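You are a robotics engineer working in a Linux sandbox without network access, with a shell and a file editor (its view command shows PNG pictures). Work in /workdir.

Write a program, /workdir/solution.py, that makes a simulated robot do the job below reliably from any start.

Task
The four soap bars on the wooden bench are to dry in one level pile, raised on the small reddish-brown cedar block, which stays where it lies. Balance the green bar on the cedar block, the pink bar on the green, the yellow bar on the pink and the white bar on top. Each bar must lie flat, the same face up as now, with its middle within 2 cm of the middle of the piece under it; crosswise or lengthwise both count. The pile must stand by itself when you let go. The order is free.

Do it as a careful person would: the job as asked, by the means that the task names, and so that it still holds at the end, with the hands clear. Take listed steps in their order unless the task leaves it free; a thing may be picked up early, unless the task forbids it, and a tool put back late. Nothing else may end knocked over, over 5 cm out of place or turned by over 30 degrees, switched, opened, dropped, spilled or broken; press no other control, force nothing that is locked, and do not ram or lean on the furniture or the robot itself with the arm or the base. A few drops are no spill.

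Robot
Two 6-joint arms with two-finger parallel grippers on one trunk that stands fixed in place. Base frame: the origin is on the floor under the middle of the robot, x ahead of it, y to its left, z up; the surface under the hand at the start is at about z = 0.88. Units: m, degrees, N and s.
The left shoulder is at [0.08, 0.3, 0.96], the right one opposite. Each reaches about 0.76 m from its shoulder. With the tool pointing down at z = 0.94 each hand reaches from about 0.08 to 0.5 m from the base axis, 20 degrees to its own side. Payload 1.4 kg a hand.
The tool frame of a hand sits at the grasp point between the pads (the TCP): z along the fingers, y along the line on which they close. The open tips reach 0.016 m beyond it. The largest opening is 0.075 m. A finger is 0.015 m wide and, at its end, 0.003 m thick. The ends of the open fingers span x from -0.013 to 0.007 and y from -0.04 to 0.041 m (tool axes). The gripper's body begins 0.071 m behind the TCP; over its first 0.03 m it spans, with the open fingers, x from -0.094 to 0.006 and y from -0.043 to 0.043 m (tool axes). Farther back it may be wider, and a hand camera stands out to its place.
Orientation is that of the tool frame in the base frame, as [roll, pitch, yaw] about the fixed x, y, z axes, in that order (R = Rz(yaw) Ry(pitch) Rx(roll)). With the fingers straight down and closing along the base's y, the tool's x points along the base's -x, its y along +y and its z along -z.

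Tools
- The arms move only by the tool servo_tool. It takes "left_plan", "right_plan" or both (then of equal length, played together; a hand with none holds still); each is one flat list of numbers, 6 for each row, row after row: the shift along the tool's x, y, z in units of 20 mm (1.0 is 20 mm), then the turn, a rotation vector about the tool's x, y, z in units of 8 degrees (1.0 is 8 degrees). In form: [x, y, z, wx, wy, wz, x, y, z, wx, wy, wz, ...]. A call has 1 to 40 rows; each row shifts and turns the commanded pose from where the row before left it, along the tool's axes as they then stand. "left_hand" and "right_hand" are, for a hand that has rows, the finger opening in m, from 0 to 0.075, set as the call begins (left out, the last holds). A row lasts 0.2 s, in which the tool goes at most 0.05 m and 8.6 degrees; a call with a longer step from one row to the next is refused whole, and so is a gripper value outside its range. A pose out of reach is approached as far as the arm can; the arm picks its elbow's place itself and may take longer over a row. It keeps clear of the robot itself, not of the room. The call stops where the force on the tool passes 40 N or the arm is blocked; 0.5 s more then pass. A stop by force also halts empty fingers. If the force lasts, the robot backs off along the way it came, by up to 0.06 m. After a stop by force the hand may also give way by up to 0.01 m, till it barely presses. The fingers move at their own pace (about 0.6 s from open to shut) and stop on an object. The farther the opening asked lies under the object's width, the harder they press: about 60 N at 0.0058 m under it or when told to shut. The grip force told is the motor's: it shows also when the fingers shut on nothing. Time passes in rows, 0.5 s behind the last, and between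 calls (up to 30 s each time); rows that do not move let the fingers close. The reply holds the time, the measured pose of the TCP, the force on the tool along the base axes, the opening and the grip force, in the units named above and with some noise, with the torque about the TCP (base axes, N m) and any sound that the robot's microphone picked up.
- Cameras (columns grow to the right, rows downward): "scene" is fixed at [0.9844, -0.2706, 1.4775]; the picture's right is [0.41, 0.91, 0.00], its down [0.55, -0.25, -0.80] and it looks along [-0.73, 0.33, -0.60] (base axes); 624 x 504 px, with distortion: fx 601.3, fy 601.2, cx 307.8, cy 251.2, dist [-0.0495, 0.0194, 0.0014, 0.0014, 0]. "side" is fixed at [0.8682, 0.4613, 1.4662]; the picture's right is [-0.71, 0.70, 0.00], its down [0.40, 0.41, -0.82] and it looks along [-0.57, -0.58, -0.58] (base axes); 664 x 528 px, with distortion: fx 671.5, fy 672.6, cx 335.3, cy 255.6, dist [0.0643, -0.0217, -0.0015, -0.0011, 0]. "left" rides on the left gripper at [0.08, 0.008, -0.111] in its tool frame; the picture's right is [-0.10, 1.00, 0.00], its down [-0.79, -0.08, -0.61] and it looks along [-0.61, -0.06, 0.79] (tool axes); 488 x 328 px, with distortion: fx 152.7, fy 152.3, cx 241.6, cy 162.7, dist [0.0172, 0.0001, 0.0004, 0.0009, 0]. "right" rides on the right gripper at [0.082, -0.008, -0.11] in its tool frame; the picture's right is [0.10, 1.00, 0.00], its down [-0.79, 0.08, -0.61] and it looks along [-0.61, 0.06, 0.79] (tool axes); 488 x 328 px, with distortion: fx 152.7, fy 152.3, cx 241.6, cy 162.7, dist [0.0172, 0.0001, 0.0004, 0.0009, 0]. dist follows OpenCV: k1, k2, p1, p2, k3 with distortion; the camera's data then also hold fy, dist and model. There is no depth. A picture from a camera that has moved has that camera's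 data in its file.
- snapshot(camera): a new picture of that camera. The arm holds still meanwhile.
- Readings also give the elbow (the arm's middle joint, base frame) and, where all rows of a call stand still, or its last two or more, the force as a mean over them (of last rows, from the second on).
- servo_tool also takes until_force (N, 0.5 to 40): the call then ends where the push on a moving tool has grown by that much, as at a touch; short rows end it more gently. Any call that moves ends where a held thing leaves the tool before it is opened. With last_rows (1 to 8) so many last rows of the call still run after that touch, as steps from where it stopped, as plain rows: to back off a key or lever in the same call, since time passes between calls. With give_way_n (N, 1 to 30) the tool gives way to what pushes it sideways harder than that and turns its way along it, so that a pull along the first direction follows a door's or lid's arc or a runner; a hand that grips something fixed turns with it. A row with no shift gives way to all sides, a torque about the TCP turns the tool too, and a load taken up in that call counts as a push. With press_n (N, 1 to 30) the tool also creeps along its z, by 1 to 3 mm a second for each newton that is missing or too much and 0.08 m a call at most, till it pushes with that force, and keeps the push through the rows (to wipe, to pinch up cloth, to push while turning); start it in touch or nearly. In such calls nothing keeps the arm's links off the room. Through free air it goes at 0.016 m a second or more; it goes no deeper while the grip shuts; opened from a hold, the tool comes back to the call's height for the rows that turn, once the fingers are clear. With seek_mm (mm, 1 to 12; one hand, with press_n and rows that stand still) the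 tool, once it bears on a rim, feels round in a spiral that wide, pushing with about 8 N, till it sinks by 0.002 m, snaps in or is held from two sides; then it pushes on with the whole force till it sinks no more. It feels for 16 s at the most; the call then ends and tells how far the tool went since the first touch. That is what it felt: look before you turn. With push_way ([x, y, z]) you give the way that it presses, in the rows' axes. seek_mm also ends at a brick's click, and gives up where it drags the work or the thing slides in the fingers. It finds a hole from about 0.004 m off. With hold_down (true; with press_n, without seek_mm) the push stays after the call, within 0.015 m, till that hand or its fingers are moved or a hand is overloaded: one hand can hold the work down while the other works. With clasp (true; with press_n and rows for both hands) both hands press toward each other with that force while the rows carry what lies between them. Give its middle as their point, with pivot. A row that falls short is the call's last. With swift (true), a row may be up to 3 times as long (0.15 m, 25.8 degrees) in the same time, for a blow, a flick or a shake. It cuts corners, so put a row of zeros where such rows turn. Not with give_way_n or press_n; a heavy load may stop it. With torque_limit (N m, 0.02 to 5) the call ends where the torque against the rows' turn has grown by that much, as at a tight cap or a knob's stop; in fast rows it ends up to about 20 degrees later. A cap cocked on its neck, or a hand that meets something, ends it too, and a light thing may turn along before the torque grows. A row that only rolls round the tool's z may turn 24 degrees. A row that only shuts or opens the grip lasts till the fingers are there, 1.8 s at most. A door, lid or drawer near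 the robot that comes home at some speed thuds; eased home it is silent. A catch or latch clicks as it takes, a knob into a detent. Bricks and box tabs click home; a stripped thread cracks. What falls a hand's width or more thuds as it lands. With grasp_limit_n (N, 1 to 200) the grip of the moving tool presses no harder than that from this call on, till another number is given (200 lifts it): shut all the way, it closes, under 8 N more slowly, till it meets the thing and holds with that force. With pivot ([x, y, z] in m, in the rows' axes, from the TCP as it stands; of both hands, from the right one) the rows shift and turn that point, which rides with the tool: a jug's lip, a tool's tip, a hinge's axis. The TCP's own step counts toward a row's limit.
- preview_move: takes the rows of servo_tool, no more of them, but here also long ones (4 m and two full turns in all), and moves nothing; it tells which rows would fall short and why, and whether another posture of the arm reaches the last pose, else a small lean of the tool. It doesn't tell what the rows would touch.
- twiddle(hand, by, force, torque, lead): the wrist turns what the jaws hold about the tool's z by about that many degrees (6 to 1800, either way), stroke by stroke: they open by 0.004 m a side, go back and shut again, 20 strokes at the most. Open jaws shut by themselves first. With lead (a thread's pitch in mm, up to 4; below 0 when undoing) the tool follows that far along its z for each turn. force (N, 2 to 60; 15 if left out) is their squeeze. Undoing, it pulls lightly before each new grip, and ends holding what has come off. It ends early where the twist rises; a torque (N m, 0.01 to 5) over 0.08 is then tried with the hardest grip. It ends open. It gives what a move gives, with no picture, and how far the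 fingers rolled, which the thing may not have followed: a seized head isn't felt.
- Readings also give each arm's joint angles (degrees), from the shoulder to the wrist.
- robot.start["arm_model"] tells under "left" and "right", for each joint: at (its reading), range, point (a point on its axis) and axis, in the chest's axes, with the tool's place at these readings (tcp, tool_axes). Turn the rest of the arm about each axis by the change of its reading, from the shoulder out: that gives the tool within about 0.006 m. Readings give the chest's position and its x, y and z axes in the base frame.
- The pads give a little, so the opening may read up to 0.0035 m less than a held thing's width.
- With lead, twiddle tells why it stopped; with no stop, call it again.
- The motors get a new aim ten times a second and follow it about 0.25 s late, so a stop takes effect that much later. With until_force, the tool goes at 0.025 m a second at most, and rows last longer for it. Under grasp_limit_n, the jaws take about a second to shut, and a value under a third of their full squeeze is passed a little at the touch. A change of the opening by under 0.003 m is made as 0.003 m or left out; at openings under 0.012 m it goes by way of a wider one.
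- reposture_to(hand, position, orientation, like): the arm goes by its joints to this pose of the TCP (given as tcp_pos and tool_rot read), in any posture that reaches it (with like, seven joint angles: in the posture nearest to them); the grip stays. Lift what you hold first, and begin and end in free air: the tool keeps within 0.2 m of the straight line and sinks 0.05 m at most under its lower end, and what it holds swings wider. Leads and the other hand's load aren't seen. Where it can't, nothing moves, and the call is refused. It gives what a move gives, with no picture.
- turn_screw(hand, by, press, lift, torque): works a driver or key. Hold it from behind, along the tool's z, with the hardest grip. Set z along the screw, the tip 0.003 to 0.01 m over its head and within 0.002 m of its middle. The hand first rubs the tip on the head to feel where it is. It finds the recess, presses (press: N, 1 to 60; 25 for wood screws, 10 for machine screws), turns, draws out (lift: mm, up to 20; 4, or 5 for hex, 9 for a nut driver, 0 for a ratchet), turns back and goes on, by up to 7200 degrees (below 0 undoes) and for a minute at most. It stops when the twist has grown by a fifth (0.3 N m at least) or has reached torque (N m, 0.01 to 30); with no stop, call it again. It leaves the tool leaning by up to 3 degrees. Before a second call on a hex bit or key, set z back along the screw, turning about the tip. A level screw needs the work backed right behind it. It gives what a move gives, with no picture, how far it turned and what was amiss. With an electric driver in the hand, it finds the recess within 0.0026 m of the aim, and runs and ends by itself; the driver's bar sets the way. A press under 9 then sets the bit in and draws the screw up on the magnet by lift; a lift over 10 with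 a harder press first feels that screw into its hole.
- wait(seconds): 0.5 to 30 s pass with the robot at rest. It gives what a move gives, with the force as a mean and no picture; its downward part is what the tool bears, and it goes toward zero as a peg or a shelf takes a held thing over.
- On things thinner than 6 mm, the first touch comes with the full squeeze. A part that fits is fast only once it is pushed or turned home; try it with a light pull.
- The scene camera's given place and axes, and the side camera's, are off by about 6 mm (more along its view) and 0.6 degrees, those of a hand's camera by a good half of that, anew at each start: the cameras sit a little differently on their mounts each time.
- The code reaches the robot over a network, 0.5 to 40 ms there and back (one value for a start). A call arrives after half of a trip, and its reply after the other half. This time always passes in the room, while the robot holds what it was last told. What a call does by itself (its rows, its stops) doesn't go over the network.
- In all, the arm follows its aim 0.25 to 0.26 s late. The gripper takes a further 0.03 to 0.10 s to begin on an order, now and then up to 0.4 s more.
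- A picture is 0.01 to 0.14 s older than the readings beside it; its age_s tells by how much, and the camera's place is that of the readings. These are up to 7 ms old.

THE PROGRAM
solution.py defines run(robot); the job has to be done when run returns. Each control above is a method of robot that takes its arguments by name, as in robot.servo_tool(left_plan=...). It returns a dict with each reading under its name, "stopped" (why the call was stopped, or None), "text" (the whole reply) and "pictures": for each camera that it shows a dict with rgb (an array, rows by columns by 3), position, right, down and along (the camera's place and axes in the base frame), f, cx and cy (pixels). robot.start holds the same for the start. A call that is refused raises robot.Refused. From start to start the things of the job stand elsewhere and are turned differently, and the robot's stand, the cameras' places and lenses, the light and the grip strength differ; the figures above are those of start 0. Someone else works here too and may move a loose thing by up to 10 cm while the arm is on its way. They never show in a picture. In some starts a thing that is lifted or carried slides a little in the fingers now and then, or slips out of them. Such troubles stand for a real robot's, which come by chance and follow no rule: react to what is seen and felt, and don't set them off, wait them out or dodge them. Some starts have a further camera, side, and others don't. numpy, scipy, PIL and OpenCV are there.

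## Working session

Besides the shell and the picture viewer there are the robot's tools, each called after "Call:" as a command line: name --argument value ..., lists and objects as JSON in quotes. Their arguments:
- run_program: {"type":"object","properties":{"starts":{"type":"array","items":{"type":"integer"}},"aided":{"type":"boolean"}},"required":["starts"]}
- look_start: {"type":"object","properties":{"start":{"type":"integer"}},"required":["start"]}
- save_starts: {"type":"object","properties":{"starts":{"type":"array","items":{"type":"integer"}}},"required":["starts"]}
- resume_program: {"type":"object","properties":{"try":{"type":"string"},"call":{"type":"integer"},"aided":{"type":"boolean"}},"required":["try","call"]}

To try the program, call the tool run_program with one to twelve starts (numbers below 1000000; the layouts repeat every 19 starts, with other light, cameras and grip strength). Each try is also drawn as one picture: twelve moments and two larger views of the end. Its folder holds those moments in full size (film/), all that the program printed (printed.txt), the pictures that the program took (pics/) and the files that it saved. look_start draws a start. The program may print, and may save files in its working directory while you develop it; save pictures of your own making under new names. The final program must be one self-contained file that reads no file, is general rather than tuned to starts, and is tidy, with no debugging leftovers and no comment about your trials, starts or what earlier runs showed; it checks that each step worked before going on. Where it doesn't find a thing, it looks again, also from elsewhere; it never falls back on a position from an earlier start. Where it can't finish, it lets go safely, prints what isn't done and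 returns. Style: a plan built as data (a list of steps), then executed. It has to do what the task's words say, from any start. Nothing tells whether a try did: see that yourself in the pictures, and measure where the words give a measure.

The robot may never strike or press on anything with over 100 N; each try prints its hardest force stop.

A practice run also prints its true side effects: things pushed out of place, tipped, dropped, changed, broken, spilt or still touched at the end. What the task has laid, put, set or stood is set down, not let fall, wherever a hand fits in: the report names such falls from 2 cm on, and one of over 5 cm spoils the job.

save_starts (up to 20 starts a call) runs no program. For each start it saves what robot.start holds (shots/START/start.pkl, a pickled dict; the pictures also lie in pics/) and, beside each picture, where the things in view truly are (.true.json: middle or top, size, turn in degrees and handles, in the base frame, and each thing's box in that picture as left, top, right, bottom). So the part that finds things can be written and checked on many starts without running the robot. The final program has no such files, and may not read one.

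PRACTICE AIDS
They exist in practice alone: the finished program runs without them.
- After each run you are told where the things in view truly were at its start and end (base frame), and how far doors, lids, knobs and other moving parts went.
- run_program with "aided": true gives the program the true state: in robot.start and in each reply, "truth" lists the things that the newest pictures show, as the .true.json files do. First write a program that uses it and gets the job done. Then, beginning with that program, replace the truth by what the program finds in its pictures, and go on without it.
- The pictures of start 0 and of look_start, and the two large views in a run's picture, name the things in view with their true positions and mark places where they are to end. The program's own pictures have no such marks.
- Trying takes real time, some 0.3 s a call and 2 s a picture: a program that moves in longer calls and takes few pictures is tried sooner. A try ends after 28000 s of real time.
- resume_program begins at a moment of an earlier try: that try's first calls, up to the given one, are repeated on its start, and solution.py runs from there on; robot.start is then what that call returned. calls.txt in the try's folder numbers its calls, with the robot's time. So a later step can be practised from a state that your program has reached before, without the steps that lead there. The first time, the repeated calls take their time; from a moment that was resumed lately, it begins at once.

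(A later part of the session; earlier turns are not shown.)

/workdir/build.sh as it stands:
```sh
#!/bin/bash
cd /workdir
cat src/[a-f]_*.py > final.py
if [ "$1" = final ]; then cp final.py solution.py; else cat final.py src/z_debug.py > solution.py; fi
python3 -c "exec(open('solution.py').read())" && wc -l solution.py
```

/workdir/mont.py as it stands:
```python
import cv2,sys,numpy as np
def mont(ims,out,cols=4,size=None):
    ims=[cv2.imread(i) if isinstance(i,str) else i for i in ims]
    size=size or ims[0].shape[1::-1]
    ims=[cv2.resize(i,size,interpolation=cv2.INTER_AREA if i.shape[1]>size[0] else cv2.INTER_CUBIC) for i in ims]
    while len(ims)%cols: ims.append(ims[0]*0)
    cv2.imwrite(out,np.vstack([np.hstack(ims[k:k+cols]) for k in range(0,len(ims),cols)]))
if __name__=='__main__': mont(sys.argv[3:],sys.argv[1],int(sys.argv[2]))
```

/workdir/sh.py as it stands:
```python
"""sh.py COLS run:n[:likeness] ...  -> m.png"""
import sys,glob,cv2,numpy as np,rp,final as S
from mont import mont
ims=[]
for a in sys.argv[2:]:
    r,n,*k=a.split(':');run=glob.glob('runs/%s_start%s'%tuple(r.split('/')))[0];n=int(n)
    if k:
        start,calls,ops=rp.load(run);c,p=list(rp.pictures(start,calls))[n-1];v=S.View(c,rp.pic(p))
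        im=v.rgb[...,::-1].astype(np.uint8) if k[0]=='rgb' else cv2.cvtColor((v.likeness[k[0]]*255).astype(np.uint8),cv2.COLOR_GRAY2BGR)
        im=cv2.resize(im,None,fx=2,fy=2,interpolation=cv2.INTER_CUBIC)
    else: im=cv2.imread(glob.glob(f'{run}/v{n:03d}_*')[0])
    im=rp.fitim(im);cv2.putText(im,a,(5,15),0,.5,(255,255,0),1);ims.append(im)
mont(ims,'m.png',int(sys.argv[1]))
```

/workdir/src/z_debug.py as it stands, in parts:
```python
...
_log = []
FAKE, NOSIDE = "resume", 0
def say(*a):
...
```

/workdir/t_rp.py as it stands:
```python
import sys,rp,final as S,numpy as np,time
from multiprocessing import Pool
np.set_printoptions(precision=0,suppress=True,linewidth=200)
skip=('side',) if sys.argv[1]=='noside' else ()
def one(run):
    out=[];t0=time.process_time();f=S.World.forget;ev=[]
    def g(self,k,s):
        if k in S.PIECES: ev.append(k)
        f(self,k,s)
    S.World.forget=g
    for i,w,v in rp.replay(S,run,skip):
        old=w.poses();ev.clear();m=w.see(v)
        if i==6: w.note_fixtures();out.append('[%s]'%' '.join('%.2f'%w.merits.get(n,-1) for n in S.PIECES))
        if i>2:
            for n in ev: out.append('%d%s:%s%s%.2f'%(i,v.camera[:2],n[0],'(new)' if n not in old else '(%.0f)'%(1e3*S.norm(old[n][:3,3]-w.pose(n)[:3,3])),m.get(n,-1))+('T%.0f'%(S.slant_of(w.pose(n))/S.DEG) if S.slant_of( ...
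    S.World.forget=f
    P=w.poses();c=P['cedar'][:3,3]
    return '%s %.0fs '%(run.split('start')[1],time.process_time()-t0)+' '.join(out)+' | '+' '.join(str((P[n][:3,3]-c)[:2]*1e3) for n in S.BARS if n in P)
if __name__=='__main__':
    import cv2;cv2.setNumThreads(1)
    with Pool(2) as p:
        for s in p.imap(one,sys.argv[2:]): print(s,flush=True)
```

```bash
cd /workdir; grep -E "see v0(3[7-9]|4[0-9])|state|HOVER" runs/021_start33/log.txt | cut -c1-190; python3 sh.py 3 021/33:40 021/33:42 021/33:43 021/33:44 021/33:45 021/33:46
```

```text
#2 HOVER_TO_TAKE ('yellow', 'right', (0, 45, 0, 0, 0.0, 0.075), None)
#18 HOVER_TO_TAKE ('yellow', 'right', (0, 25, 15, 0, 0, 0.075), None)
  state c[550.2 -30.1 888. ]/168 g[550.4 -29.9 909.1]/168 p[549.1 -31.3 934.9]/168 w[440.4  19.  893. ]/90 y[ 540.7 -180.5  893.2]/-15
#44 HOVER_TO_TAKE ('yellow', 'right', (0, 50, 0, 0, 0.025, 0.075), None)
  see v037 right t=219 p1.00 w0.92 y0.93 dtool [ 0.4  0.  -0.1] held [ 512.1 -155.   926.6] slant 64.0 inhand [-19.3   0.2  28.7] faces g?? p++?+ y??-? w++++
  see v038 right t=220 p0.97 w0.90 y0.90 dtool [ 0.4 -0.1 -0. ] held [ 510.3 -154.2  920.7] slant 63.3 inhand [-19.3   0.2  28.7] faces g?? p+?++ y??-? w++++
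  see v039 right t=222 p0.98 w0.92 y0.92 dtool [ 0.  -0.1  0.4] held [ 510.5 -154.3  920.8] slant 62.9 inhand [-19.6   0.2  28.7] faces g?? p?++? y??-? w++++
  see v040 scene t=231 p1.00 w0.70 y1.00 NEW-yellow[ 511.2 -185.1  893. ] faces g?? p++?+ y+ w++++
  see v041 side t=231 p0.95 w1.00 y1.00 faces g?? p+?++ y++ w++++
  state c[549.1 -30.4 887.9]/168 g[549.5 -30.  909.1]/168 p[548.  -31.5 934.9]/168 w[439.5  19.1 893.1]/90 y[ 511.  -185.3  893. ]/89
  see v042 scene t=231 p1.00 w0.69 y1.00 faces g?? p?+++ y+++ w++++
  see v043 side t=231 p0.94 w1.00 y1.00 faces g?? p++++ y++++ w++++
#77 HOVER_TO_TAKE ('yellow', 'right', (0, 40, 0, 0, 0, 0.075), 'pink')
  see v044 right t=242 p0.60 w0.85 y0.99 dtool [-2.  -3.7 -4.2] NEW-white[429.6  29.6 893. ] faces g?? p++++ y++++ w?
  see v045 scene t=242 p1.00 w0.54 y0.97 NEW-white[429.9  18.9 893. ] faces g?? p++++ y++++ w?
  see v046 side t=242 p0.94 w1.00 y0.98 NEW-white[439.3  18.8 893. ] faces g?? p++++ y++++ w+
  see v047 right t=245 p0.93 w0.51 y0.99 dtool [ 0.3 -0.2  0.2] faces g?? p+++? y++++ w+
  see v048 right t=247 w0.35 y0.95 dtool [ 0.   0.4 -0.1] faces g?? p+++? y+++? w+
  see v049 right t=250 y0.89 dtool [ 0.  0. -0.] held [ 509.9 -185.2  893.1] slant 0.5 inhand [-0.4 -0.2  9.5] faces g?? p+++? y+++? w+
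  state c[549.2 -30.3 887.9]/168 g[549.3 -30.  909.1]/168 p[548.  -31.1 934.8]/168 w[439.4  19.  893. ]/90 y[549.9 -31.2 961. ]/-12
#105 HOVER_TO_TAKE ('white', 'left', (180, 45, 0, 0, 0, 0.075), 'yellow')
  state c[549.3 -30.4 887.9]/167 g[549.5 -30.  909.1]/168 p[548.3 -31.1 934.9]/168 w[551.7 -33.  987. ]/168 y[549.7 -31.2 961. ]/-12
```

View /workdir/m.png

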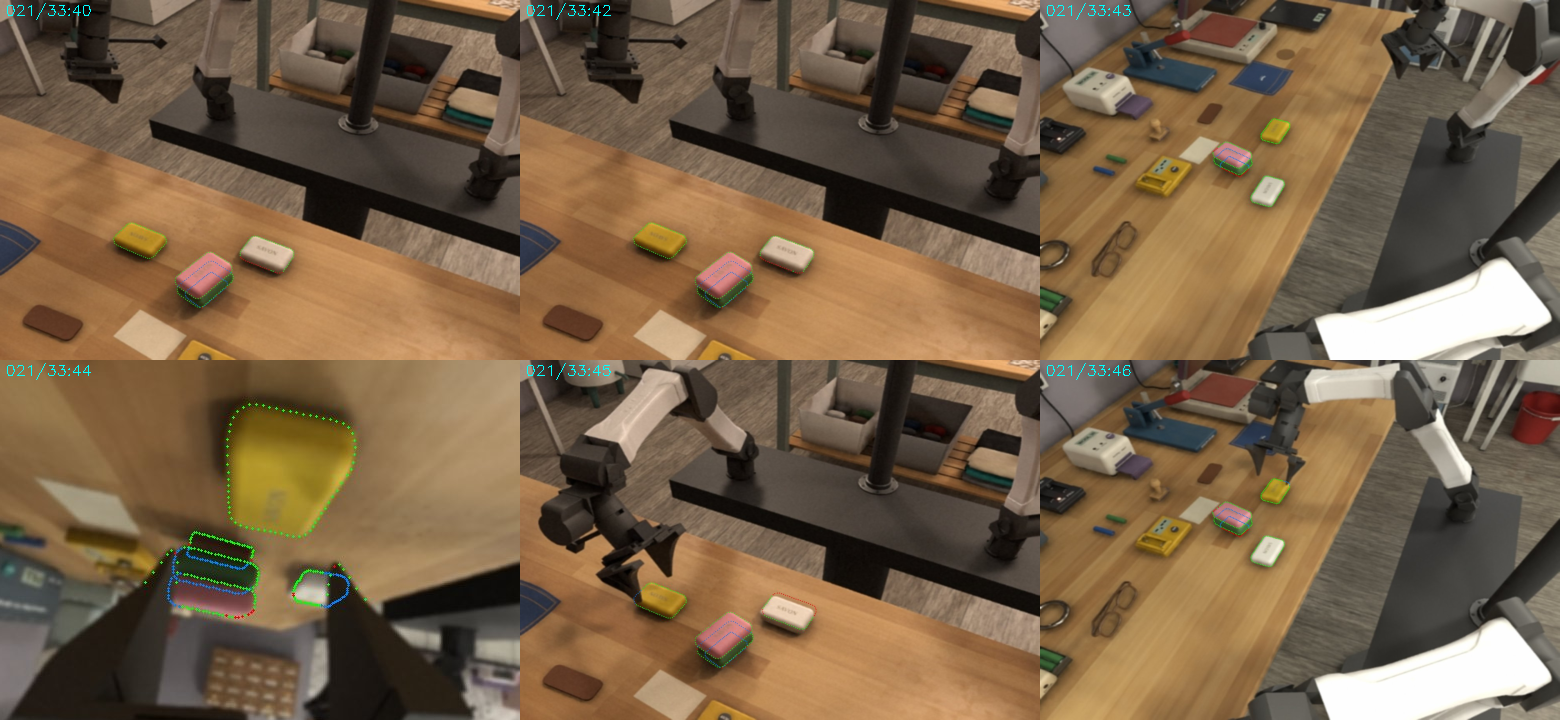

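```bash
cd /workdir; cp -r src src_v4; sed -i 's/FAKE, NOSIDE = "resume", 0/FAKE, NOSIDE = "off", 0/' src/z_debug.py; ./build.sh; timeout 570 python3 t_rp.py all runs/011_start{7,8,9,10,11,13,14,15,16,17,18} runs/010_start{1,2,3,4,5,6} | cut -c1-220
```

```text
1747 solution.py
7 23s [0.98 1.00 1.00 1.00 1.00] | [1. 1.] [0. 0.] [-0. -0.] [-0.  1.]
8 26s [0.96 1.00 1.00 1.00 1.00] | [ 1. -1.] [ 1. -1.] [ 1. -1.] [1. 1.]
9 28s [0.87 1.00 1.00 1.00 1.00] 42le:g(3)0.92 67sc:w(new)0.87 | [0. 0.] [-0. -0.] [ 2. -0.] [ 0. -1.]
10 25s [0.99 1.00 1.00 1.00 1.00] | [-1.  1.] [0. 0.] [0. 1.] [ 2. -1.]
11 25s [0.93 1.00 1.00 1.00 0.97] | [4. 0.] [ 2. -0.] [1. 4.] [1. 1.]
13 32s [1.00 1.00 1.00 1.00 1.00] 54sc:y(new)1.00 | [2. 0.] [ 1. -1.] [1. 1.] [ 2. -0.]
14 19s [0.88 1.00 1.00 1.00 1.00] | [ 1. -1.] [ 2. -1.] [ 1. -1.] [ 1. -1.]
15 23s [0.98 1.00 1.00 1.00 1.00] | [ 1. -1.] [ 3. -1.] [ 3. -1.] [ 1. -2.]
16 42s [0.91 1.00 1.00 1.00 0.98] 57sc:w(new)0.88 104sc:w(new)0.93 138le:y(3)0.82 | [0. 3.] [ 3. -0.] [ 6. -3.] [ 6. -2.]
17 20s [0.86 1.00 1.00 1.00 1.00] | [-0. -0.] [-1. -1.] [-0. -1.] [ 1. -1.]
18 18s [0.96 1.00 1.00 1.00 1.00] | [ 1. -0.] [-0.  1.] [ 1. -0.] [ 2. -1.]
1 48s [0.79 1.00 1.00 1.00 1.00] 38sc:g(new)0.98 82sc:g(8)0.93 89sc:p(new)0.97 | [6. 1.] [5. 1.] [3. 1.] [1. 1.]
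2 31s [0.95 1.00 1.00 1.00 1.00] 34le:g(46)-1.00T9 40si:g(30)0.93 | [0. 1.] [ 1. -1.] [ 0. -0.] [ 2. -1.]
3 27s [0.96 1.00 1.00 1.00 1.00] 9le:p(4)0.97 | [ 1. -0.] [ 1. -1.] [0. 0.] [-0.  0.]
4 23s 5le:w(339)1.00 [0.83 1.00 1.00 1.00 1.00] 10ri:g(2)0.97 | [-0.  1.] [0. 1.] [1. 1.] [2. 0.]
5 22s [0.72 1.00 1.00 1.00 1.00] | [ 0. -0.] [ 1. -1.] [ 2. -1.] [ 2. -1.]
6 29s [0.93 1.00 1.00 1.00 1.00] 25sc:p(new)1.00 | [-0.  1.] [1. 1.] [1. 1.] [2. 0.]
```

Call:
run_program --starts '[21,22,28,29]'

```text
start 21: the program ran to its end; ended at 310 s after 253 calls; force stops 0; side effects: soap tipped; picture: runs/023_start21/film.png
truly, at the start (base frame, m): soap bar middle [0.531, -0.251, 0.893], turned -180.0 degrees; cedar block middle [0.491, -0.081, 0.888], turned -180.0 degrees; soap bar middle [0.558, 0.075, 0.893], turned 90.0 degrees; soap bar middle [0.475, -0.161, 0.893], turned -180.0 degrees; soap bar middle [0.395, 0.024, 0.893], turned 90.0 degrees; folded glasses middle [0.657, 0.23, 0.901], turned -80.0 degrees; bobbin winder power switch middle [0.639, 0.475, 0.897], turned to -0.0 degrees (shut 0.0, open 50.0); rechargeable battery middle [0.687, 0.354, 0.901], turned -90.0 degrees; rechargeable battery middle [0.687, 0.37, 0.901], turned -90.0 degrees; laundry card middle [0.657, -0.125, 0.88], turned -90.0 degrees; denim pocket middle [0.664, -0.467, 0.881], its own corners [[0.737, -0.546, 0.881], [0.741, -0.399, 0.881], [0.594, -0.391, 0.883], [0.59, -0.538, 0.881]], 100% lying open; bobbin winder middle [0.687, 0.421, 0.922], turned -90.0 degrees; thread spool middle [0.699, 0.405, 0.942], turned 90.0 degrees; leather tab middle [0.717, -0.25, 0.882], turned -85.0 degrees; bobbin winder spindle middle [0.692, 0.47, 0.924],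 turned to -0.0 degrees (shut 0.0, open 360.0); spare bobbin middle [0.657, 0.55, 0.886], turned 90.0 degrees
truly, at the end (base frame, m): soap bar middle [0.492, -0.082, 0.909], turned -180.0 degrees; cedar block middle [0.491, -0.081, 0.888], turned -180.0 degrees; soap bar middle [0.492, -0.08, 0.935], turned 180.0 degrees; soap bar middle [0.491, -0.081, 0.961], turned -179.0 degrees; soap bar middle [0.491, -0.081, 0.987], turned 1.0 degrees; bobbin winder power switch middle [0.639, 0.475, 0.897], turned to -0.0 degrees (shut 0.0, open 50.0); denim pocket middle [0.664, -0.467, 0.881], its own corners [[0.737, -0.546, 0.881], [0.741, -0.399, 0.881], [0.594, -0.391, 0.883], [0.59, -0.538, 0.881]], 100% lying open
truly, parts that move: bobbin winder power switch turns from 0 (shut) to 50 (open) degrees: -0 at the start, -0 to -0 on the way, -0 at the end; bobbin winder spindle turns from 0 (shut) to 360 (open) degrees: -0 at the start, -0 to -0 on the way, -0 at the end; battery tester test button slides from 0 (shut) to 3 (open) mm: -0 at the start, -0 to -0 on the way, -0 at the end; eyelet press lever turns from 0 (shut) to 28 (open) degrees: -0 at the start, -0 to -0 on the way, -0 at the end
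fake offset white 21
The four bars stand on the block.

start 22: the program ran to its end; ended at 317 s after 259 calls; force stops 0; side effects: none; picture: runs/023_start22/film.png
truly, at the start (base frame, m): soap bar middle [0.56, -0.172, 0.893], turned -180.0 degrees; cedar block middle [0.501, 0.052, 0.888], turned 178.0 degrees; soap bar middle [0.557, 0.192, 0.893], turned 90.0 degrees; soap bar middle [0.534, -0.074, 0.893], turned -180.0 degrees; soap bar middle [0.44, 0.198, 0.893], turned 90.0 degrees; folded glasses middle [0.657, 0.28, 0.901], turned -80.0 degrees; denim pocket middle [0.664, -0.417, 0.881], its own corners [[0.737, -0.496, 0.881], [0.741, -0.349, 0.881], [0.594, -0.341, 0.883], [0.59, -0.488, 0.881]], 100% lying open; rechargeable battery middle [0.687, 0.404, 0.901], turned -90.0 degrees; rechargeable battery middle [0.687, 0.42, 0.901], turned -90.0 degrees; bobbin winder power switch middle [0.639, 0.525, 0.897], turned to -0.0 degrees (shut 0.0, open 50.0); laundry card middle [0.657, -0.075, 0.88], turned -90.0 degrees; bobbin winder middle [0.687, 0.471, 0.922], turned -90.0 degrees; leather tab middle [0.717, -0.2, 0.882], turned -85.0 degrees; thread spool middle [0.699, 0.455, 0.942], turned 90.0 degrees; iron-on patch middle [0.652, -0.57, 0.881], turned -82.0 degrees; battery drawer middle [0.715, -0.245, 0.723], slid to 0.0 (shut 0.0, open 0.52)
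truly, at the end (base frame, m): soap bar middle [0.501, 0.052, 0.909], turned 179.0 degrees; cedar block middle [0.501, 0.052, 0.888], turned 178.0 degrees; soap bar middle [0.502, 0.052, 0.935], turned 179.0 degrees; soap bar middle [0.502, 0.052, 0.961], turned 179.0 degrees; soap bar middle [0.502, 0.052, 0.987], turned 179.0 degrees; denim pocket middle [0.664, -0.417, 0.881], its own corners [[0.737, -0.496, 0.881], [0.741, -0.349, 0.881], [0.594, -0.341, 0.883], [0.59, -0.488, 0.881]], 100% lying open; bobbin winder power switch middle [0.639, 0.525, 0.897], turned to -0.0 degrees (shut 0.0, open 50.0); iron-on patch middle [0.652, -0.57, 0.881], turned -82.0 degrees
truly, parts that move: bobbin winder power switch turns from 0 (shut) to 50 (open) degrees: -0 at the start, -0 to -0 on the way, -0 at the end; battery drawer slides from 0 (shut) to 520 (open) mm: 0 at the start, 0 to 0 on the way, 0 at the end; battery tester test button slides from 0 (shut) to 3 (open) mm: -0 at the start, -0 to -0 on the way, -0 at the end; button drawer slides from 0 (shut) to 520 (open) mm: 0 at the start, 0 to 0 on the way, 0 at the end; eyelet press lever turns from 0 (shut) to 28 (open) degrees: -0 at the start, -0 to -0 on the way, -0 at the end; bobbin winder spindle turns from 0 (shut) to 360 (open) degrees: -0 at the start, -0 to -0 on the way, -0 at the end
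Setback: the pink bar has slipped out.
fake offset pink 19
Setback: the pile is not as it was.
Setback: the yellow bar has slipped out.
The four bars stand on the block.

start 28: the program ran to its end; ended at 235 s after 193 calls; force stops 0; side effects: none; picture: runs/023_start28/film.png
truly, at the start (base frame, m): soap bar middle [0.556, -0.054, 0.893], turned -180.0 degrees; cedar block middle [0.553, 0.024, 0.888], turned -101.0 degrees; soap bar middle [0.542, 0.236, 0.893], turned 90.0 degrees; soap bar middle [0.355, -0.128, 0.893], turned -180.0 degrees; soap bar middle [0.396, 0.06, 0.893], turned 90.0 degrees; folded glasses middle [0.657, 0.28, 0.901], turned -80.0 degrees; denim pocket middle [0.664, -0.417, 0.881], its own corners [[0.737, -0.496, 0.881], [0.741, -0.349, 0.881], [0.594, -0.341, 0.883], [0.59, -0.488, 0.881]], 100% lying open; rechargeable battery middle [0.687, 0.404, 0.901], turned -90.0 degrees; rechargeable battery middle [0.687, 0.42, 0.901], turned -90.0 degrees; bobbin winder power switch middle [0.639, 0.525, 0.897], turned to -0.0 degrees (shut 0.0, open 50.0); laundry card middle [0.657, -0.075, 0.88], turned -90.0 degrees; leather tab middle [0.717, -0.2, 0.882], turned -85.0 degrees; bobbin winder middle [0.687, 0.471, 0.922], turned -90.0 degrees; thread spool middle [0.699, 0.455, 0.942], turned 90.0 degrees; iron-on patch middle [0.652, -0.57, 0.881], turned -82.0 degrees; bobbin winder spindle middle [0.692, 0.52, 0.924], turned to -0.0 degrees (shut 0.0, open 360.0)
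truly, at the end (base frame, m): soap bar middle [0.555, 0.025, 0.909], turned 169.0 degrees; cedar block middle [0.553, 0.024, 0.888], turned -100.0 degrees; soap bar middle [0.554, 0.027, 0.935], turned 170.0 degrees; soap bar middle [0.555, 0.026, 0.961], turned 171.0 degrees; soap bar middle [0.553, 0.025, 0.987], turned 169.0 degrees; bobbin winder power switch middle [0.639, 0.525, 0.897], turned to -0.0 degrees (shut 0.0, open 50.0); denim pocket middle [0.664, -0.417, 0.881], its own corners [[0.737, -0.496, 0.881], [0.741, -0.349, 0.881], [0.594, -0.341, 0.883], [0.59, -0.488, 0.881]], 100% lying open; iron-on patch middle [0.652, -0.57, 0.881], turned -82.0 degrees
truly, parts that move: bobbin winder power switch turns from 0 (shut) to 50 (open) degrees: -0 at the start, -0 to -0 on the way, -0 at the end; bobbin winder spindle turns from 0 (shut) to 360 (open) degrees: -0 at the start, -0 to -0 on the way, -0 at the end; battery tester test button slides from 0 (shut) to 3 (open) mm: -0 at the start, -0 to -0 on the way, -0 at the end; sewing machine power switch turns from 0 (shut) to 50 (open) degrees: -0 at the start, -0 to -0 on the way, -0 at the end; label printer print button slides from 0 (shut) to 3 (open) mm: -0 at the start, -0 to -0 on the way, -0 at the end; ultrasonic cleaner start button slides from 0 (shut) to 3 (open) mm: -0 at the start, -0 to -0 on the way, -0 at the end; battery drawer slides from 0 (shut) to 520 (open) mm: 0 at the start, 0 to 0 on the way, 0 at the end; button drawer slides from 0 (shut) to 520 (open) mm: 0 at the start, 0 to 0 on the way, 0 at the end
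fake offset white 18
The four bars stand on the block.

start 29: the program ran to its end; ended at 295 s after 222 calls; force stops 0; side effects: none; picture: runs/023_start29/film.png
truly, at the start (base frame, m): soap bar middle [0.535, -0.12, 0.893], turned -180.0 degrees; cedar block middle [0.547, -0.041, 0.888], turned -26.0 degrees; soap bar middle [0.568, 0.228, 0.893], turned 90.0 degrees; soap bar middle [0.435, -0.063, 0.893], turned -180.0 degrees; soap bar middle [0.494, 0.049, 0.893], turned 90.0 degrees; folded glasses middle [0.657, 0.28, 0.901], turned -80.0 degrees; denim pocket middle [0.664, -0.417, 0.881], its own corners [[0.737, -0.496, 0.881], [0.741, -0.349, 0.881], [0.594, -0.341, 0.883], [0.59, -0.488, 0.881]], 100% lying open; rechargeable battery middle [0.687, 0.404, 0.901], turned -90.0 degrees; rechargeable battery middle [0.687, 0.42, 0.901], turned -90.0 degrees; bobbin winder power switch middle [0.639, 0.525, 0.897], turned to -0.0 degrees (shut 0.0, open 50.0); laundry card middle [0.657, -0.075, 0.88], turned -90.0 degrees; bobbin winder middle [0.687, 0.471, 0.922], turned -90.0 degrees; thread spool middle [0.699, 0.455, 0.942], turned 90.0 degrees; leather tab middle [0.717, -0.2, 0.882], turned -85.0 degrees; iron-on patch middle [0.652, -0.57, 0.881], turned -82.0 degrees; bobbin winder spindle middle [0.692, 0.52, 0.924], turned to -0.0 degrees (shut 0.0, open 360.0)
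truly, at the end (base frame, m): soap bar middle [0.548, -0.04, 0.909], turned -116.0 degrees; cedar block middle [0.547, -0.041, 0.888], turned -26.0 degrees; soap bar middle [0.548, -0.041, 0.935], turned 154.0 degrees; soap bar middle [0.546, -0.041, 0.961], turned -116.0 degrees; soap bar middle [0.549, -0.043, 0.987], turned 154.0 degrees; bobbin winder power switch middle [0.639, 0.525, 0.897], turned to -0.0 degrees (shut 0.0, open 50.0); denim pocket middle [0.664, -0.417, 0.881], its own corners [[0.737, -0.496, 0.881], [0.741, -0.349, 0.881], [0.594, -0.341, 0.883], [0.59, -0.488, 0.881]], 100% lying open; folded glasses middle [0.657, 0.28, 0.901], turned -80.0 degrees; iron-on patch middle [0.652, -0.57, 0.881], turned -82.0 degrees
truly, parts that move: bobbin winder power switch turns from 0 (shut) to 50 (open) degrees: -0 at the start, -0 to -0 on the way, -0 at the end; bobbin winder spindle turns from 0 (shut) to 360 (open) degrees: -0 at the start, -0 to -0 on the way, -0 at the end; battery tester test button slides from 0 (shut) to 3 (open) mm: -0 at the start, -0 to -0 on the way, -0 at the end; eyelet press lever turns from 0 (shut) to 28 (open) degrees: -0 at the start, -0 to -0 on the way, -0 at the end; label printer print button slides from 0 (shut) to 3 (open) mm: -0 at the start, -0 to -0 on the way, -0 at the end; ultrasonic cleaner start button slides from 0 (shut) to 3 (open) mm: -0 at the start, -0 to -0 on the way, -0 at the end
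fake offset green 17
Setback: the pile is not as it was.
The four bars stand on the block.
```

```bash
cd /workdir; ls; ls runs/023_start21; grep -n -i -E "PLAN|face|setback|turn|lay" runs/023_start21/log.txt | head -80
```

```text
arm.py
build.sh
c2.py
c3.py
c4.py
c5.py
c6.py
c7.py
cal.py
col.py
crop.py
ed.py
faces.pkl
final.py
joints.py
kin.py
lk.py
m.png
m1.png
m2.png
mkres.py
mont.py
ov.py
ov0.png
ov12.png
ov18.png
ov6.png
pics
reach.py
reach2.py
rp.py
runs
sh.py
shots
sol_v1.py
sol_v2.py
solution.py
src
src_v2
src_v3
src_v4
start0
state_013_start33_88.txt
state_014_start24_151.txt
state_014_start37_122.txt
state_014_start37_93.txt
t_det.py
t_face.py
t_face2.py
t_face3.py
t_face4.py
t_plan.py
t_rp.py
t_seat.py
t_sl.py
t_turn.py
tips.py
tips2.py
vis.py
z.png
z.py
calls.txt
film
film.png
log.txt
ops.pkl
pics
printed.txt
rec.pkl
solution.py
v001_scene.jpg
v002_side.jpg
v003_scene.jpg
v004_side.jpg
v005_left.jpg
v006_right.jpg
v007_scene.jpg
v008_side.jpg
v009_right.jpg
v010_scene.jpg
v011_side.jpg
v012_right.jpg
v013_right.jpg
v014_right.jpg
v015_right.jpg
v016_right.jpg
v017_right.jpg
v018_scene.jpg
v019_side.jpg
v020_right.jpg
v021_right.jpg
v022_right.jpg
v023_scene.jpg
v024_side.jpg
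v025_right.jpg
v026_scene.jpg
v027_side.jpg
v028_right.jpg
v029_right.jpg
v030_right.jpg
v031_right.jpg
v032_right.jpg
v033_scene.jpg
v034_side.jpg
v035_right.jpg
v036_right.jpg
v037_right.jpg
v038_right.jpg
v039_scene.jpg
v040_side.jpg
v041_left.jpg
v042_scene.jpg
v043_side.jpg
v044_left.jpg
v045_left.jpg
v046_left.jpg
v047_left.jpg
v048_left.jpg
v049_scene.jpg
v050_side.jpg
v051_left.jpg
v052_left.jpg
v053_left.jpg
v054_left.jpg
v055_scene.jpg
v056_side.jpg
v057_right.jpg
v058_scene.jpg
v059_side.jpg
v060_right.jpg
v061_right.jpg
v062_right.jpg
v063_right.jpg
v064_right.jpg
v065_scene.jpg
v066_side.jpg
v067_right.jpg
v068_right.jpg
v069_right.jpg
v070_scene.jpg
v071_side.jpg
v072_right.jpg
v073_scene.jpg
v074_side.jpg
v075_right.jpg
v076_right.jpg
v077_right.jpg
v078_right.jpg
v079_right.jpg
v080_scene.jpg
v081_side.jpg
v082_right.jpg
v083_right.jpg
v084_right.jpg
v085_right.jpg
v086_scene.jpg
v087_side.jpg
v088_scene.jpg
v089_side.jpg
v090_right.jpg
v091_scene.jpg
v092_side.jpg
v093_right.jpg
v094_right.jpg
v095_right.jpg
v096_right.jpg
v097_right.jpg
v098_right.jpg
v099_scene.jpg
v100_side.jpg
v101_right.jpg
v102_right.jpg
v103_right.jpg
v104_scene.jpg
v105_side.jpg
v106_scene.jpg
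v107_side.jpg
v108_right.jpg
v109_scene.jpg
v110_side.jpg
v111_right.jpg
v112_right.jpg
v113_right.jpg
v114_right.jpg
v115_right.jpg
v116_scene.jpg
v117_side.jpg
v118_right.jpg
v119_right.jpg
v120_right.jpg
v121_right.jpg
v122_scene.jpg
v123_side.jpg
v124_scene.jpg
v125_side.jpg
v126_right.jpg
v127_scene.jpg
v128_side.jpg
v129_right.jpg
v130_right.jpg
v131_right.jpg
v132_right.jpg
v133_right.jpg
v134_scene.jpg
v135_side.jpg
v136_right.jpg
v137_right.jpg
v138_right.jpg
v139_scene.jpg
v140_side.jpg
v141_scene.jpg
v142_side.jpg
2:  see v001 scene t=0 c0.70 g0.98 p0.98 y1.00 w0.92 NEW-cedar[490.6 -70.9 888. ] NEW-green[ 530.5 -239.7  893. ] NEW-pink[556.3  86.6 893. ] NEW-yellow[ 474.4 -150.   893. ] NEW-white[393.4  35.9 893. ] faces g+ p+ y+ w-
3:  see v002 side t=0 c0.95 g0.97 p1.00 y0.96 w0.76 NEW-cedar[492.7 -78.5 888. ] NEW-green[ 532.1 -247.4  893. ] NEW-pink[559.2  77.  893. ] NEW-yellow[ 476.3 -158.   893. ] NEW-white[396.6  26.7 893. ] faces g+? p++ y++ w-
8:  see v003 scene t=10 c0.74 g1.00 p0.98 y1.00 w0.84 faces g+?+ p+++ y+++ w--
9:  see v004 side t=10 c0.93 g0.98 p1.00 y0.99 w0.70 faces g+?+? p++++ y++++ w--
12:  see v005 left t=15 p0.97 w1.00 dtool [-1.3  4.9 -4.8] faces g+?+? p+++? y++++ w--+
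16:  see v006 right t=24 c0.70 g1.00 y1.00 w1.00 dtool [-1.1 -1.3  0.2] faces g?+?+ p+++? y++++ w--++
18:  calib l off [ 0.4  1.  -0.5  1.1 -0.3  0.6] mount [ 0.8  2.7 11.3] play [1.5 7.  3.5 2.5 2.5 3. ] r off [-0.  -0.3  0.4  0.   0.8  2.3] mount [1.8 3.4 5.8] play [1.5 7.  3.5 2.5 2.5 3. ]
23:  see v007 scene t=30 c0.78 g1.00 p1.00 y1.00 w0.82 faces g+?++ p++?+ y++++ w-++-
24:  see v008 side t=30 c0.95 g0.97 p1.00 y0.99 w0.72 faces g?++? p+?++ y++++ w-++-
25:PLAN yR25>s gR25^ pL45^ yR25^ wR25^
28:  see v009 right t=36 c0.94 g0.95 p0.92 y1.00 dtool [-1.5  0.6 -0.2] faces g++?? p?++? y++++ w-++-
29:  see v010 scene t=36 c0.73 g1.00 p1.00 y0.93 w0.85 faces g+??+ p++?+ y++++ w++-?
30:  see v011 side t=36 c0.95 g0.98 p1.00 y0.95 w0.73 faces g??+? p+?++ y+++? w++-?
32:  see v012 right t=38 c0.93 g0.93 p0.83 y1.00 dtool [0.9 0.3 0.3] faces g?+?? p?++? y++?+ w++-?
35:  see v013 right t=40 c0.85 p0.86 y1.00 dtool [0.6 0.3 1.1] faces g?+?? p++?? y+?++ w++-?
37:  see v014 right t=41 c0.76 p0.87 y1.00 dtool [ 0.2  0.2 -1.1] faces g?+?? p+??? y?+++ w++-?
39:  see v015 right t=44 c0.75 g0.88 p0.87 y0.94 dtool [ 0.2  0.1 -0.2] held [ 477.  -161.4  893.1] slant 0.6 inhand [-4.8  0.   7.9] faces g+??? p???? y?+++ w++-?
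41:  see v016 right t=46 c0.91 g0.97 p0.87 y0.94 dtool [-0.9  0.5 -0.8] held [ 479.2 -160.6  936.1] slant 4.6 inhand [-4.7  0.1  7.8] faces g???+ p???? y?+++ w++-?
44:  see v017 right t=48 c0.79 p0.80 y0.85 dtool [ 0.6 -0.2  0.5] held [ 423.4 -177.4  938. ] slant 6.9 inhand [-4.6  0.2  7.8] faces g???+ p???? y?+++ w++-?
45:  see v018 scene t=48 c0.74 g1.00 p1.00 w0.91 held [ 423.2 -177.5  938.1] slant 6.9 inhand [-4.6  0.2  7.7] faces g??++ p???+ y?+++ w+-?-
46:  see v019 side t=48 c0.88 g0.97 p1.00 y0.77 w0.70 held [ 422.8 -177.6  938. ] slant 6.8 inhand [-4.5  0.2  7.6] faces g?++? p??++ y?+++ w+-?-
48:  see v020 right t=50 c0.84 p0.86 y0.94 dtool [-0.   0.4  0.6] held [ 421.2 -179.6  901.7] slant 1.8 inhand [-4.4  0.2  7.6] faces g?++? p?++? y?+++ w+-?-
50:  see v021 right t=52 c0.85 p0.91 y0.91 dtool [0.2 0.2 0.2] held [ 420.1 -180.1  893.6] slant 0.2 inhand [-4.5  0.2  7.4] faces g?++? p++?? y?+++ w+-?-
53:  see v022 right t=56 c0.82 g0.93 p0.77 y1.00 dtool [-0.7  0.6 -1. ] faces g++?? p++?? y++++ w+-?-
54:  see v023 scene t=56 c0.81 g1.00 p1.00 y1.00 w0.91 faces g+??+ p+??+ y++++ w-?--
55:  see v024 side t=56 c0.90 g0.98 p1.00 y0.97 w0.71 faces g??+? p??++ y+++? w-?--
57:  calib l off [ 0.3  1.  -0.4  1.2 -0.3  0.6] mount [ 0.8  2.7 11.3] play [1.5 7.  3.5 2.5 2.5 3. ] r off [ 0.3 -0.2  0.2  0.3  0.8  2.5] mount [1.6 3.6 5.8] play [1.5 3.4 3.5 2.5 2.5 3. ]
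60:  see v025 right t=59 c0.88 g1.00 dtool [0.1 0.  0.1] faces g?+?+ p??++ y+++? w-?--
61:  see v026 scene t=59 c0.71 g0.94 p0.98 w0.91 faces g+?++ p?+++ y+++? w?---
62:  see v027 side t=59 c0.90 g1.00 p1.00 y0.98 w0.71 faces g?++? p++++ y++?? w?---
64:  see v028 right t=61 c0.87 g1.00 dtool [ 0.4 -1.9 -0.1] faces g++?+ p++++ y++?? w?---
67:  see v029 right t=63 c0.78 g1.00 dtool [ 0.1 -0.   0. ] faces g+?++ p++++ y++?? w?---
69:  see v030 right t=66 c0.82 g0.95 dtool [-0.   0.   0.1] held [ 531.7 -250.4  892.8] slant 0.1 inhand [-2.1  0.  10.4] faces g+?++ p++++ y++?? w?---
71:  see v031 right t=68 c0.84 g0.95 dtool [-0.2 -0.1 -0.6] held [ 533.4 -249.3  927.6] slant 3.9 inhand [-2.1  0.1 10.3] faces g+?++ p++++ y++?? w?---
75:  see v032 right t=72 g0.95 p0.95 dtool [-0.6 -0.3 -0.5] held [489.1 -79.5 932.5] slant 3.0 inhand [-2.1  0.  10.5] faces g+?++ p+++? y++?? w?---
76:  see v033 scene t=72 c0.68 p1.00 y1.00 held [488.7 -79.4 932.8] slant 2.9 inhand [-1.9  0.  10.1] faces g+?++ p++?+ y+??+ w?---
77:  see v034 side t=72 c0.85 g0.91 p0.98 w0.70 held [488.6 -79.3 933. ] slant 3.0 inhand [-1.9 -0.  10. ] faces g+?++ p+?++ y+??+ w?---
79:  see v035 right t=74 g0.95 p0.91 dtool [-0.5  1.4 -0.3] held [490.7 -79.3 921.4] slant 1.4 inhand [-2.1 -0.  10. ] faces g+?++ p?++? y+??+ w?---
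81:  see v036 right t=75 g0.95 p0.80 dtool [-0.3  0.3  0. ] held [491.5 -79.7 914.8] slant 0.7 inhand [-2.1 -0.  10.1] faces g+?++ p++?? y+??+ w?---
83:  see v037 right t=76 g0.95 p0.95 dtool [-0.1  0.1  0.2] held [492.4 -81.9 908.7] slant 0.1 inhand [-2.1 -0.  10.2] faces g+?++ p+??? y+??+ w?---
86:  see v038 right t=81 g1.00 p0.94 dtool [-0.  -0.  -0.2] faces g?+++ p???? y+??+ w?---
87:  see v039 scene t=81 g0.95 p1.00 y1.00 faces g++++ p???+ y??++ w?---
88:  see v040 side t=81 g0.98 p1.00 w0.70 faces g+++? p??++ y??++ w?---
90:  calib l off [ 0.4  0.9 -0.4  1.2 -0.3  0.7] mount [ 0.8  2.7 11.3] play [1.5 7.  3.5 2.5 2.5 3. ] r off [0.3 0.  0.  0.7 0.6 2.5] mount [1.5 3.3 5.8] play [1.5 4.8 3.5 2.5 2.5 3. ]
94:  see v041 left t=93 g0.27 p0.97 w0.60 dtool [-1.6  1.   1.8] faces g+++? p?+++ y??++ w?---
95:  see v042 scene t=93 g1.00 p0.95 y1.00 w0.83 faces g++?+ p++++ y?+++ w----
96:  see v043 side t=93 p0.95 w0.72 faces g++?+ p++++ y?+++ w----
98:  see v044 left t=96 g0.16 p0.96 w0.38 dtool [-0.2  0.3 -0. ] faces g++?+ p+++? y?+++ w----
101:  see v045 left t=99 g0.41 p0.55 w0.34 dtool [0.  0.  0.3] faces g++?+ p+++? y?+++ w----
103:  see v046 left t=103 p0.39 w0.28 dtool [0.  0.1 0. ] held [556.   76.3 893.3] slant 0.4 inhand [ 0.8  0.1 11.6] faces g++?+ p+++? y?+++ w----
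105:  see v047 left t=105 p0.45 w0.46 dtool [-0.2  0.2 -1.1] held [558.8  77.4 929.4] slant 4.4 inhand [ 1.5 -0.  11.9] faces g++?+ p+++? y?+++ w----
109:  see v048 left t=112 g0.92 p0.87 dtool [-1.6  0.1 -2.7] held [485.8 -81.7 946.4] slant 1.7 inhand [ 4.   0.1 13.9] faces g+?+? p+++? y?+++ w----
110:  see v049 scene t=112 g0.91 p0.89 y1.00 held [486.5 -81.8 945.9] slant 1.6 inhand [ 3.9  0.  14.2] faces g?+?? p+++? y++++ w----
111:  see v050 side t=112 g0.69 p0.92 w0.70 held [486.3 -81.6 945.7] slant 1.5 inhand [ 4.1  0.1 14. ] faces g?+?? p+++? y++++ w----
113:  see v051 left t=113 g0.92 p0.93 dtool [-1.6 -2.1  0.1] held [489.4 -83.9 951.9] slant 1.9 inhand [ 4.1  0.2 14.1] faces g+??? p+++? y++++ w----
115:  see v052 left t=115 g0.93 p0.88 dtool [-0.1  0.1  0.2] held [490.7 -80.9 949.4] slant 1.7 inhand [ 4.2  0.2 14.2] faces g???? p+++? y++++ w----
117:  see v053 left t=116 g0.88 p0.86 dtool [-0.  -0.1  0.1] held [489.9 -79.4 934.3] slant 0.3 inhand [ 4.   0.2 14. ] faces g???? p+++? y++++ w----
120:  see v054 left t=120 p1.00 dtool [-0.1 -0.1 -0.6] faces g???? p++?+ y++++ w----
121:  see v055 scene t=120 p0.97 y1.00 faces g???? p+?++ y++++ w----
122:  see v056 side t=120 p0.95 w0.70 faces g???? p?++? y++++ w----
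124:  calib l off [ 0.1  1.3 -0.9  2.3 -0.2  0.7] mount [ 1.3  2.  12.2] play [1.5 6.8 3.5 2.5 2.5 3. ] r off [ 0.5 -0.3  0.5  0.6  0.6  2.5] mount [1.6 3.2 5.8] play [1.5 4.8 3.5 2.5 2.5 3. ]
128:  see v057 right t=132 p0.83 y1.00 dtool [ 0.3 -1.2  0.8] faces g???? p++?+ y++++ w----
129:  see v058 scene t=132 p1.00 y1.00 w0.90 faces g???? p+?++ y++++ w----
130:  see v059 side t=132 p1.00 y0.93 w0.72 faces g???? p?+++ y+++? w----
132:  see v060 right t=134 p0.88 y1.00 dtool [ 1.  -0.1  0.8] faces g???? p+++? y++?+ w----
135:  see v061 right t=136 y0.98 dtool [-0.   0.6 -0. ] faces g???? p+++? y+?++ w----
137:  see v062 right t=139 y0.93 dtool [-0.  -0.   0.1] held [ 417.6 -177.   892.7] slant 0.7 inhand [-0.2  0.3 12.3] faces g???? p+++? y+?++ w----
139:  see v063 right t=141 p0.94 y0.95 dtool [-0.1 -0.2 -0.4] held [ 419.2 -175.4  933.4] slant 5.1 inhand [-0.1  0.4 12.2] faces g???? p++?+ y+?++ w----
143:  see v064 right t=145 p0.74 y0.94 dtool [ 0.2 -0.9 -1.1] held [489.1 -81.7 982.8] slant 2.9 inhand [ 0.   0.3 12.3] faces g???? p++?+ y+?++ w----
144:  see v065 scene t=145 p0.91 held [488.4 -81.8 983.7] slant 2.9 inhand [ 0.2  0.3 12. ] faces g???? p+?+? y+?++ w----
145:  see v066 side t=145 p0.93 y0.86 w0.67 held [488.5 -81.7 983.7] slant 3.1 inhand [ 0.1  0.2 12.1] faces g???? p?+?+ y+?++ w----
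147:  see v067 right t=147 y0.95 dtool [ 0.  -0.1 -0.5] held [488.7 -80.  976.9] slant 2.0 inhand [ 0.1  0.3 12. ] faces g???? p?+?+ y+?++ w----
149:  see v068 right t=149 y0.90 dtool [ 0.   0.1 -0.1] held [489.2 -79.4 960.9] slant 0.4 inhand [ 0.1  0.2 12. ] faces g???? p?+?+ y+?++ w----
152:  see v069 right t=153 y0.92 dtool [-0.1  0.2 -0.5] faces g???? p?+?+ y?+++ w----
153:  see v070 scene t=153 y0.97 faces g???? p?+?+ y++++ w----
154:  see v071 side t=153 y0.97 w0.67 faces g???? p?+?+ y++++ w----
156:  calib l off [ 0.1  1.3 -1.   2.4 -0.2  0.8] mount [ 1.3  2.  12.2] play [1.5 6.8 3.5 2.5 2.5 3. ] r off [ 0.4 -0.2  0.4  0.8  1.   2.9] mount [1.5 3.1 5.8] play [1.5 6.2 3.5 2.5 2.5 3. ]
159:  see v072 right t=160 w0.99 dtool [ 1.8 -1.1 -0.2] faces g???? p?+?+ y++++ w---+
160:  see v073 scene t=160 y0.97 w0.82 faces g???? p?+?+ y++++ w--+?
161:  see v074 side t=160 y0.98 w0.70 faces g???? p?+?+ y++++ w--+?
```

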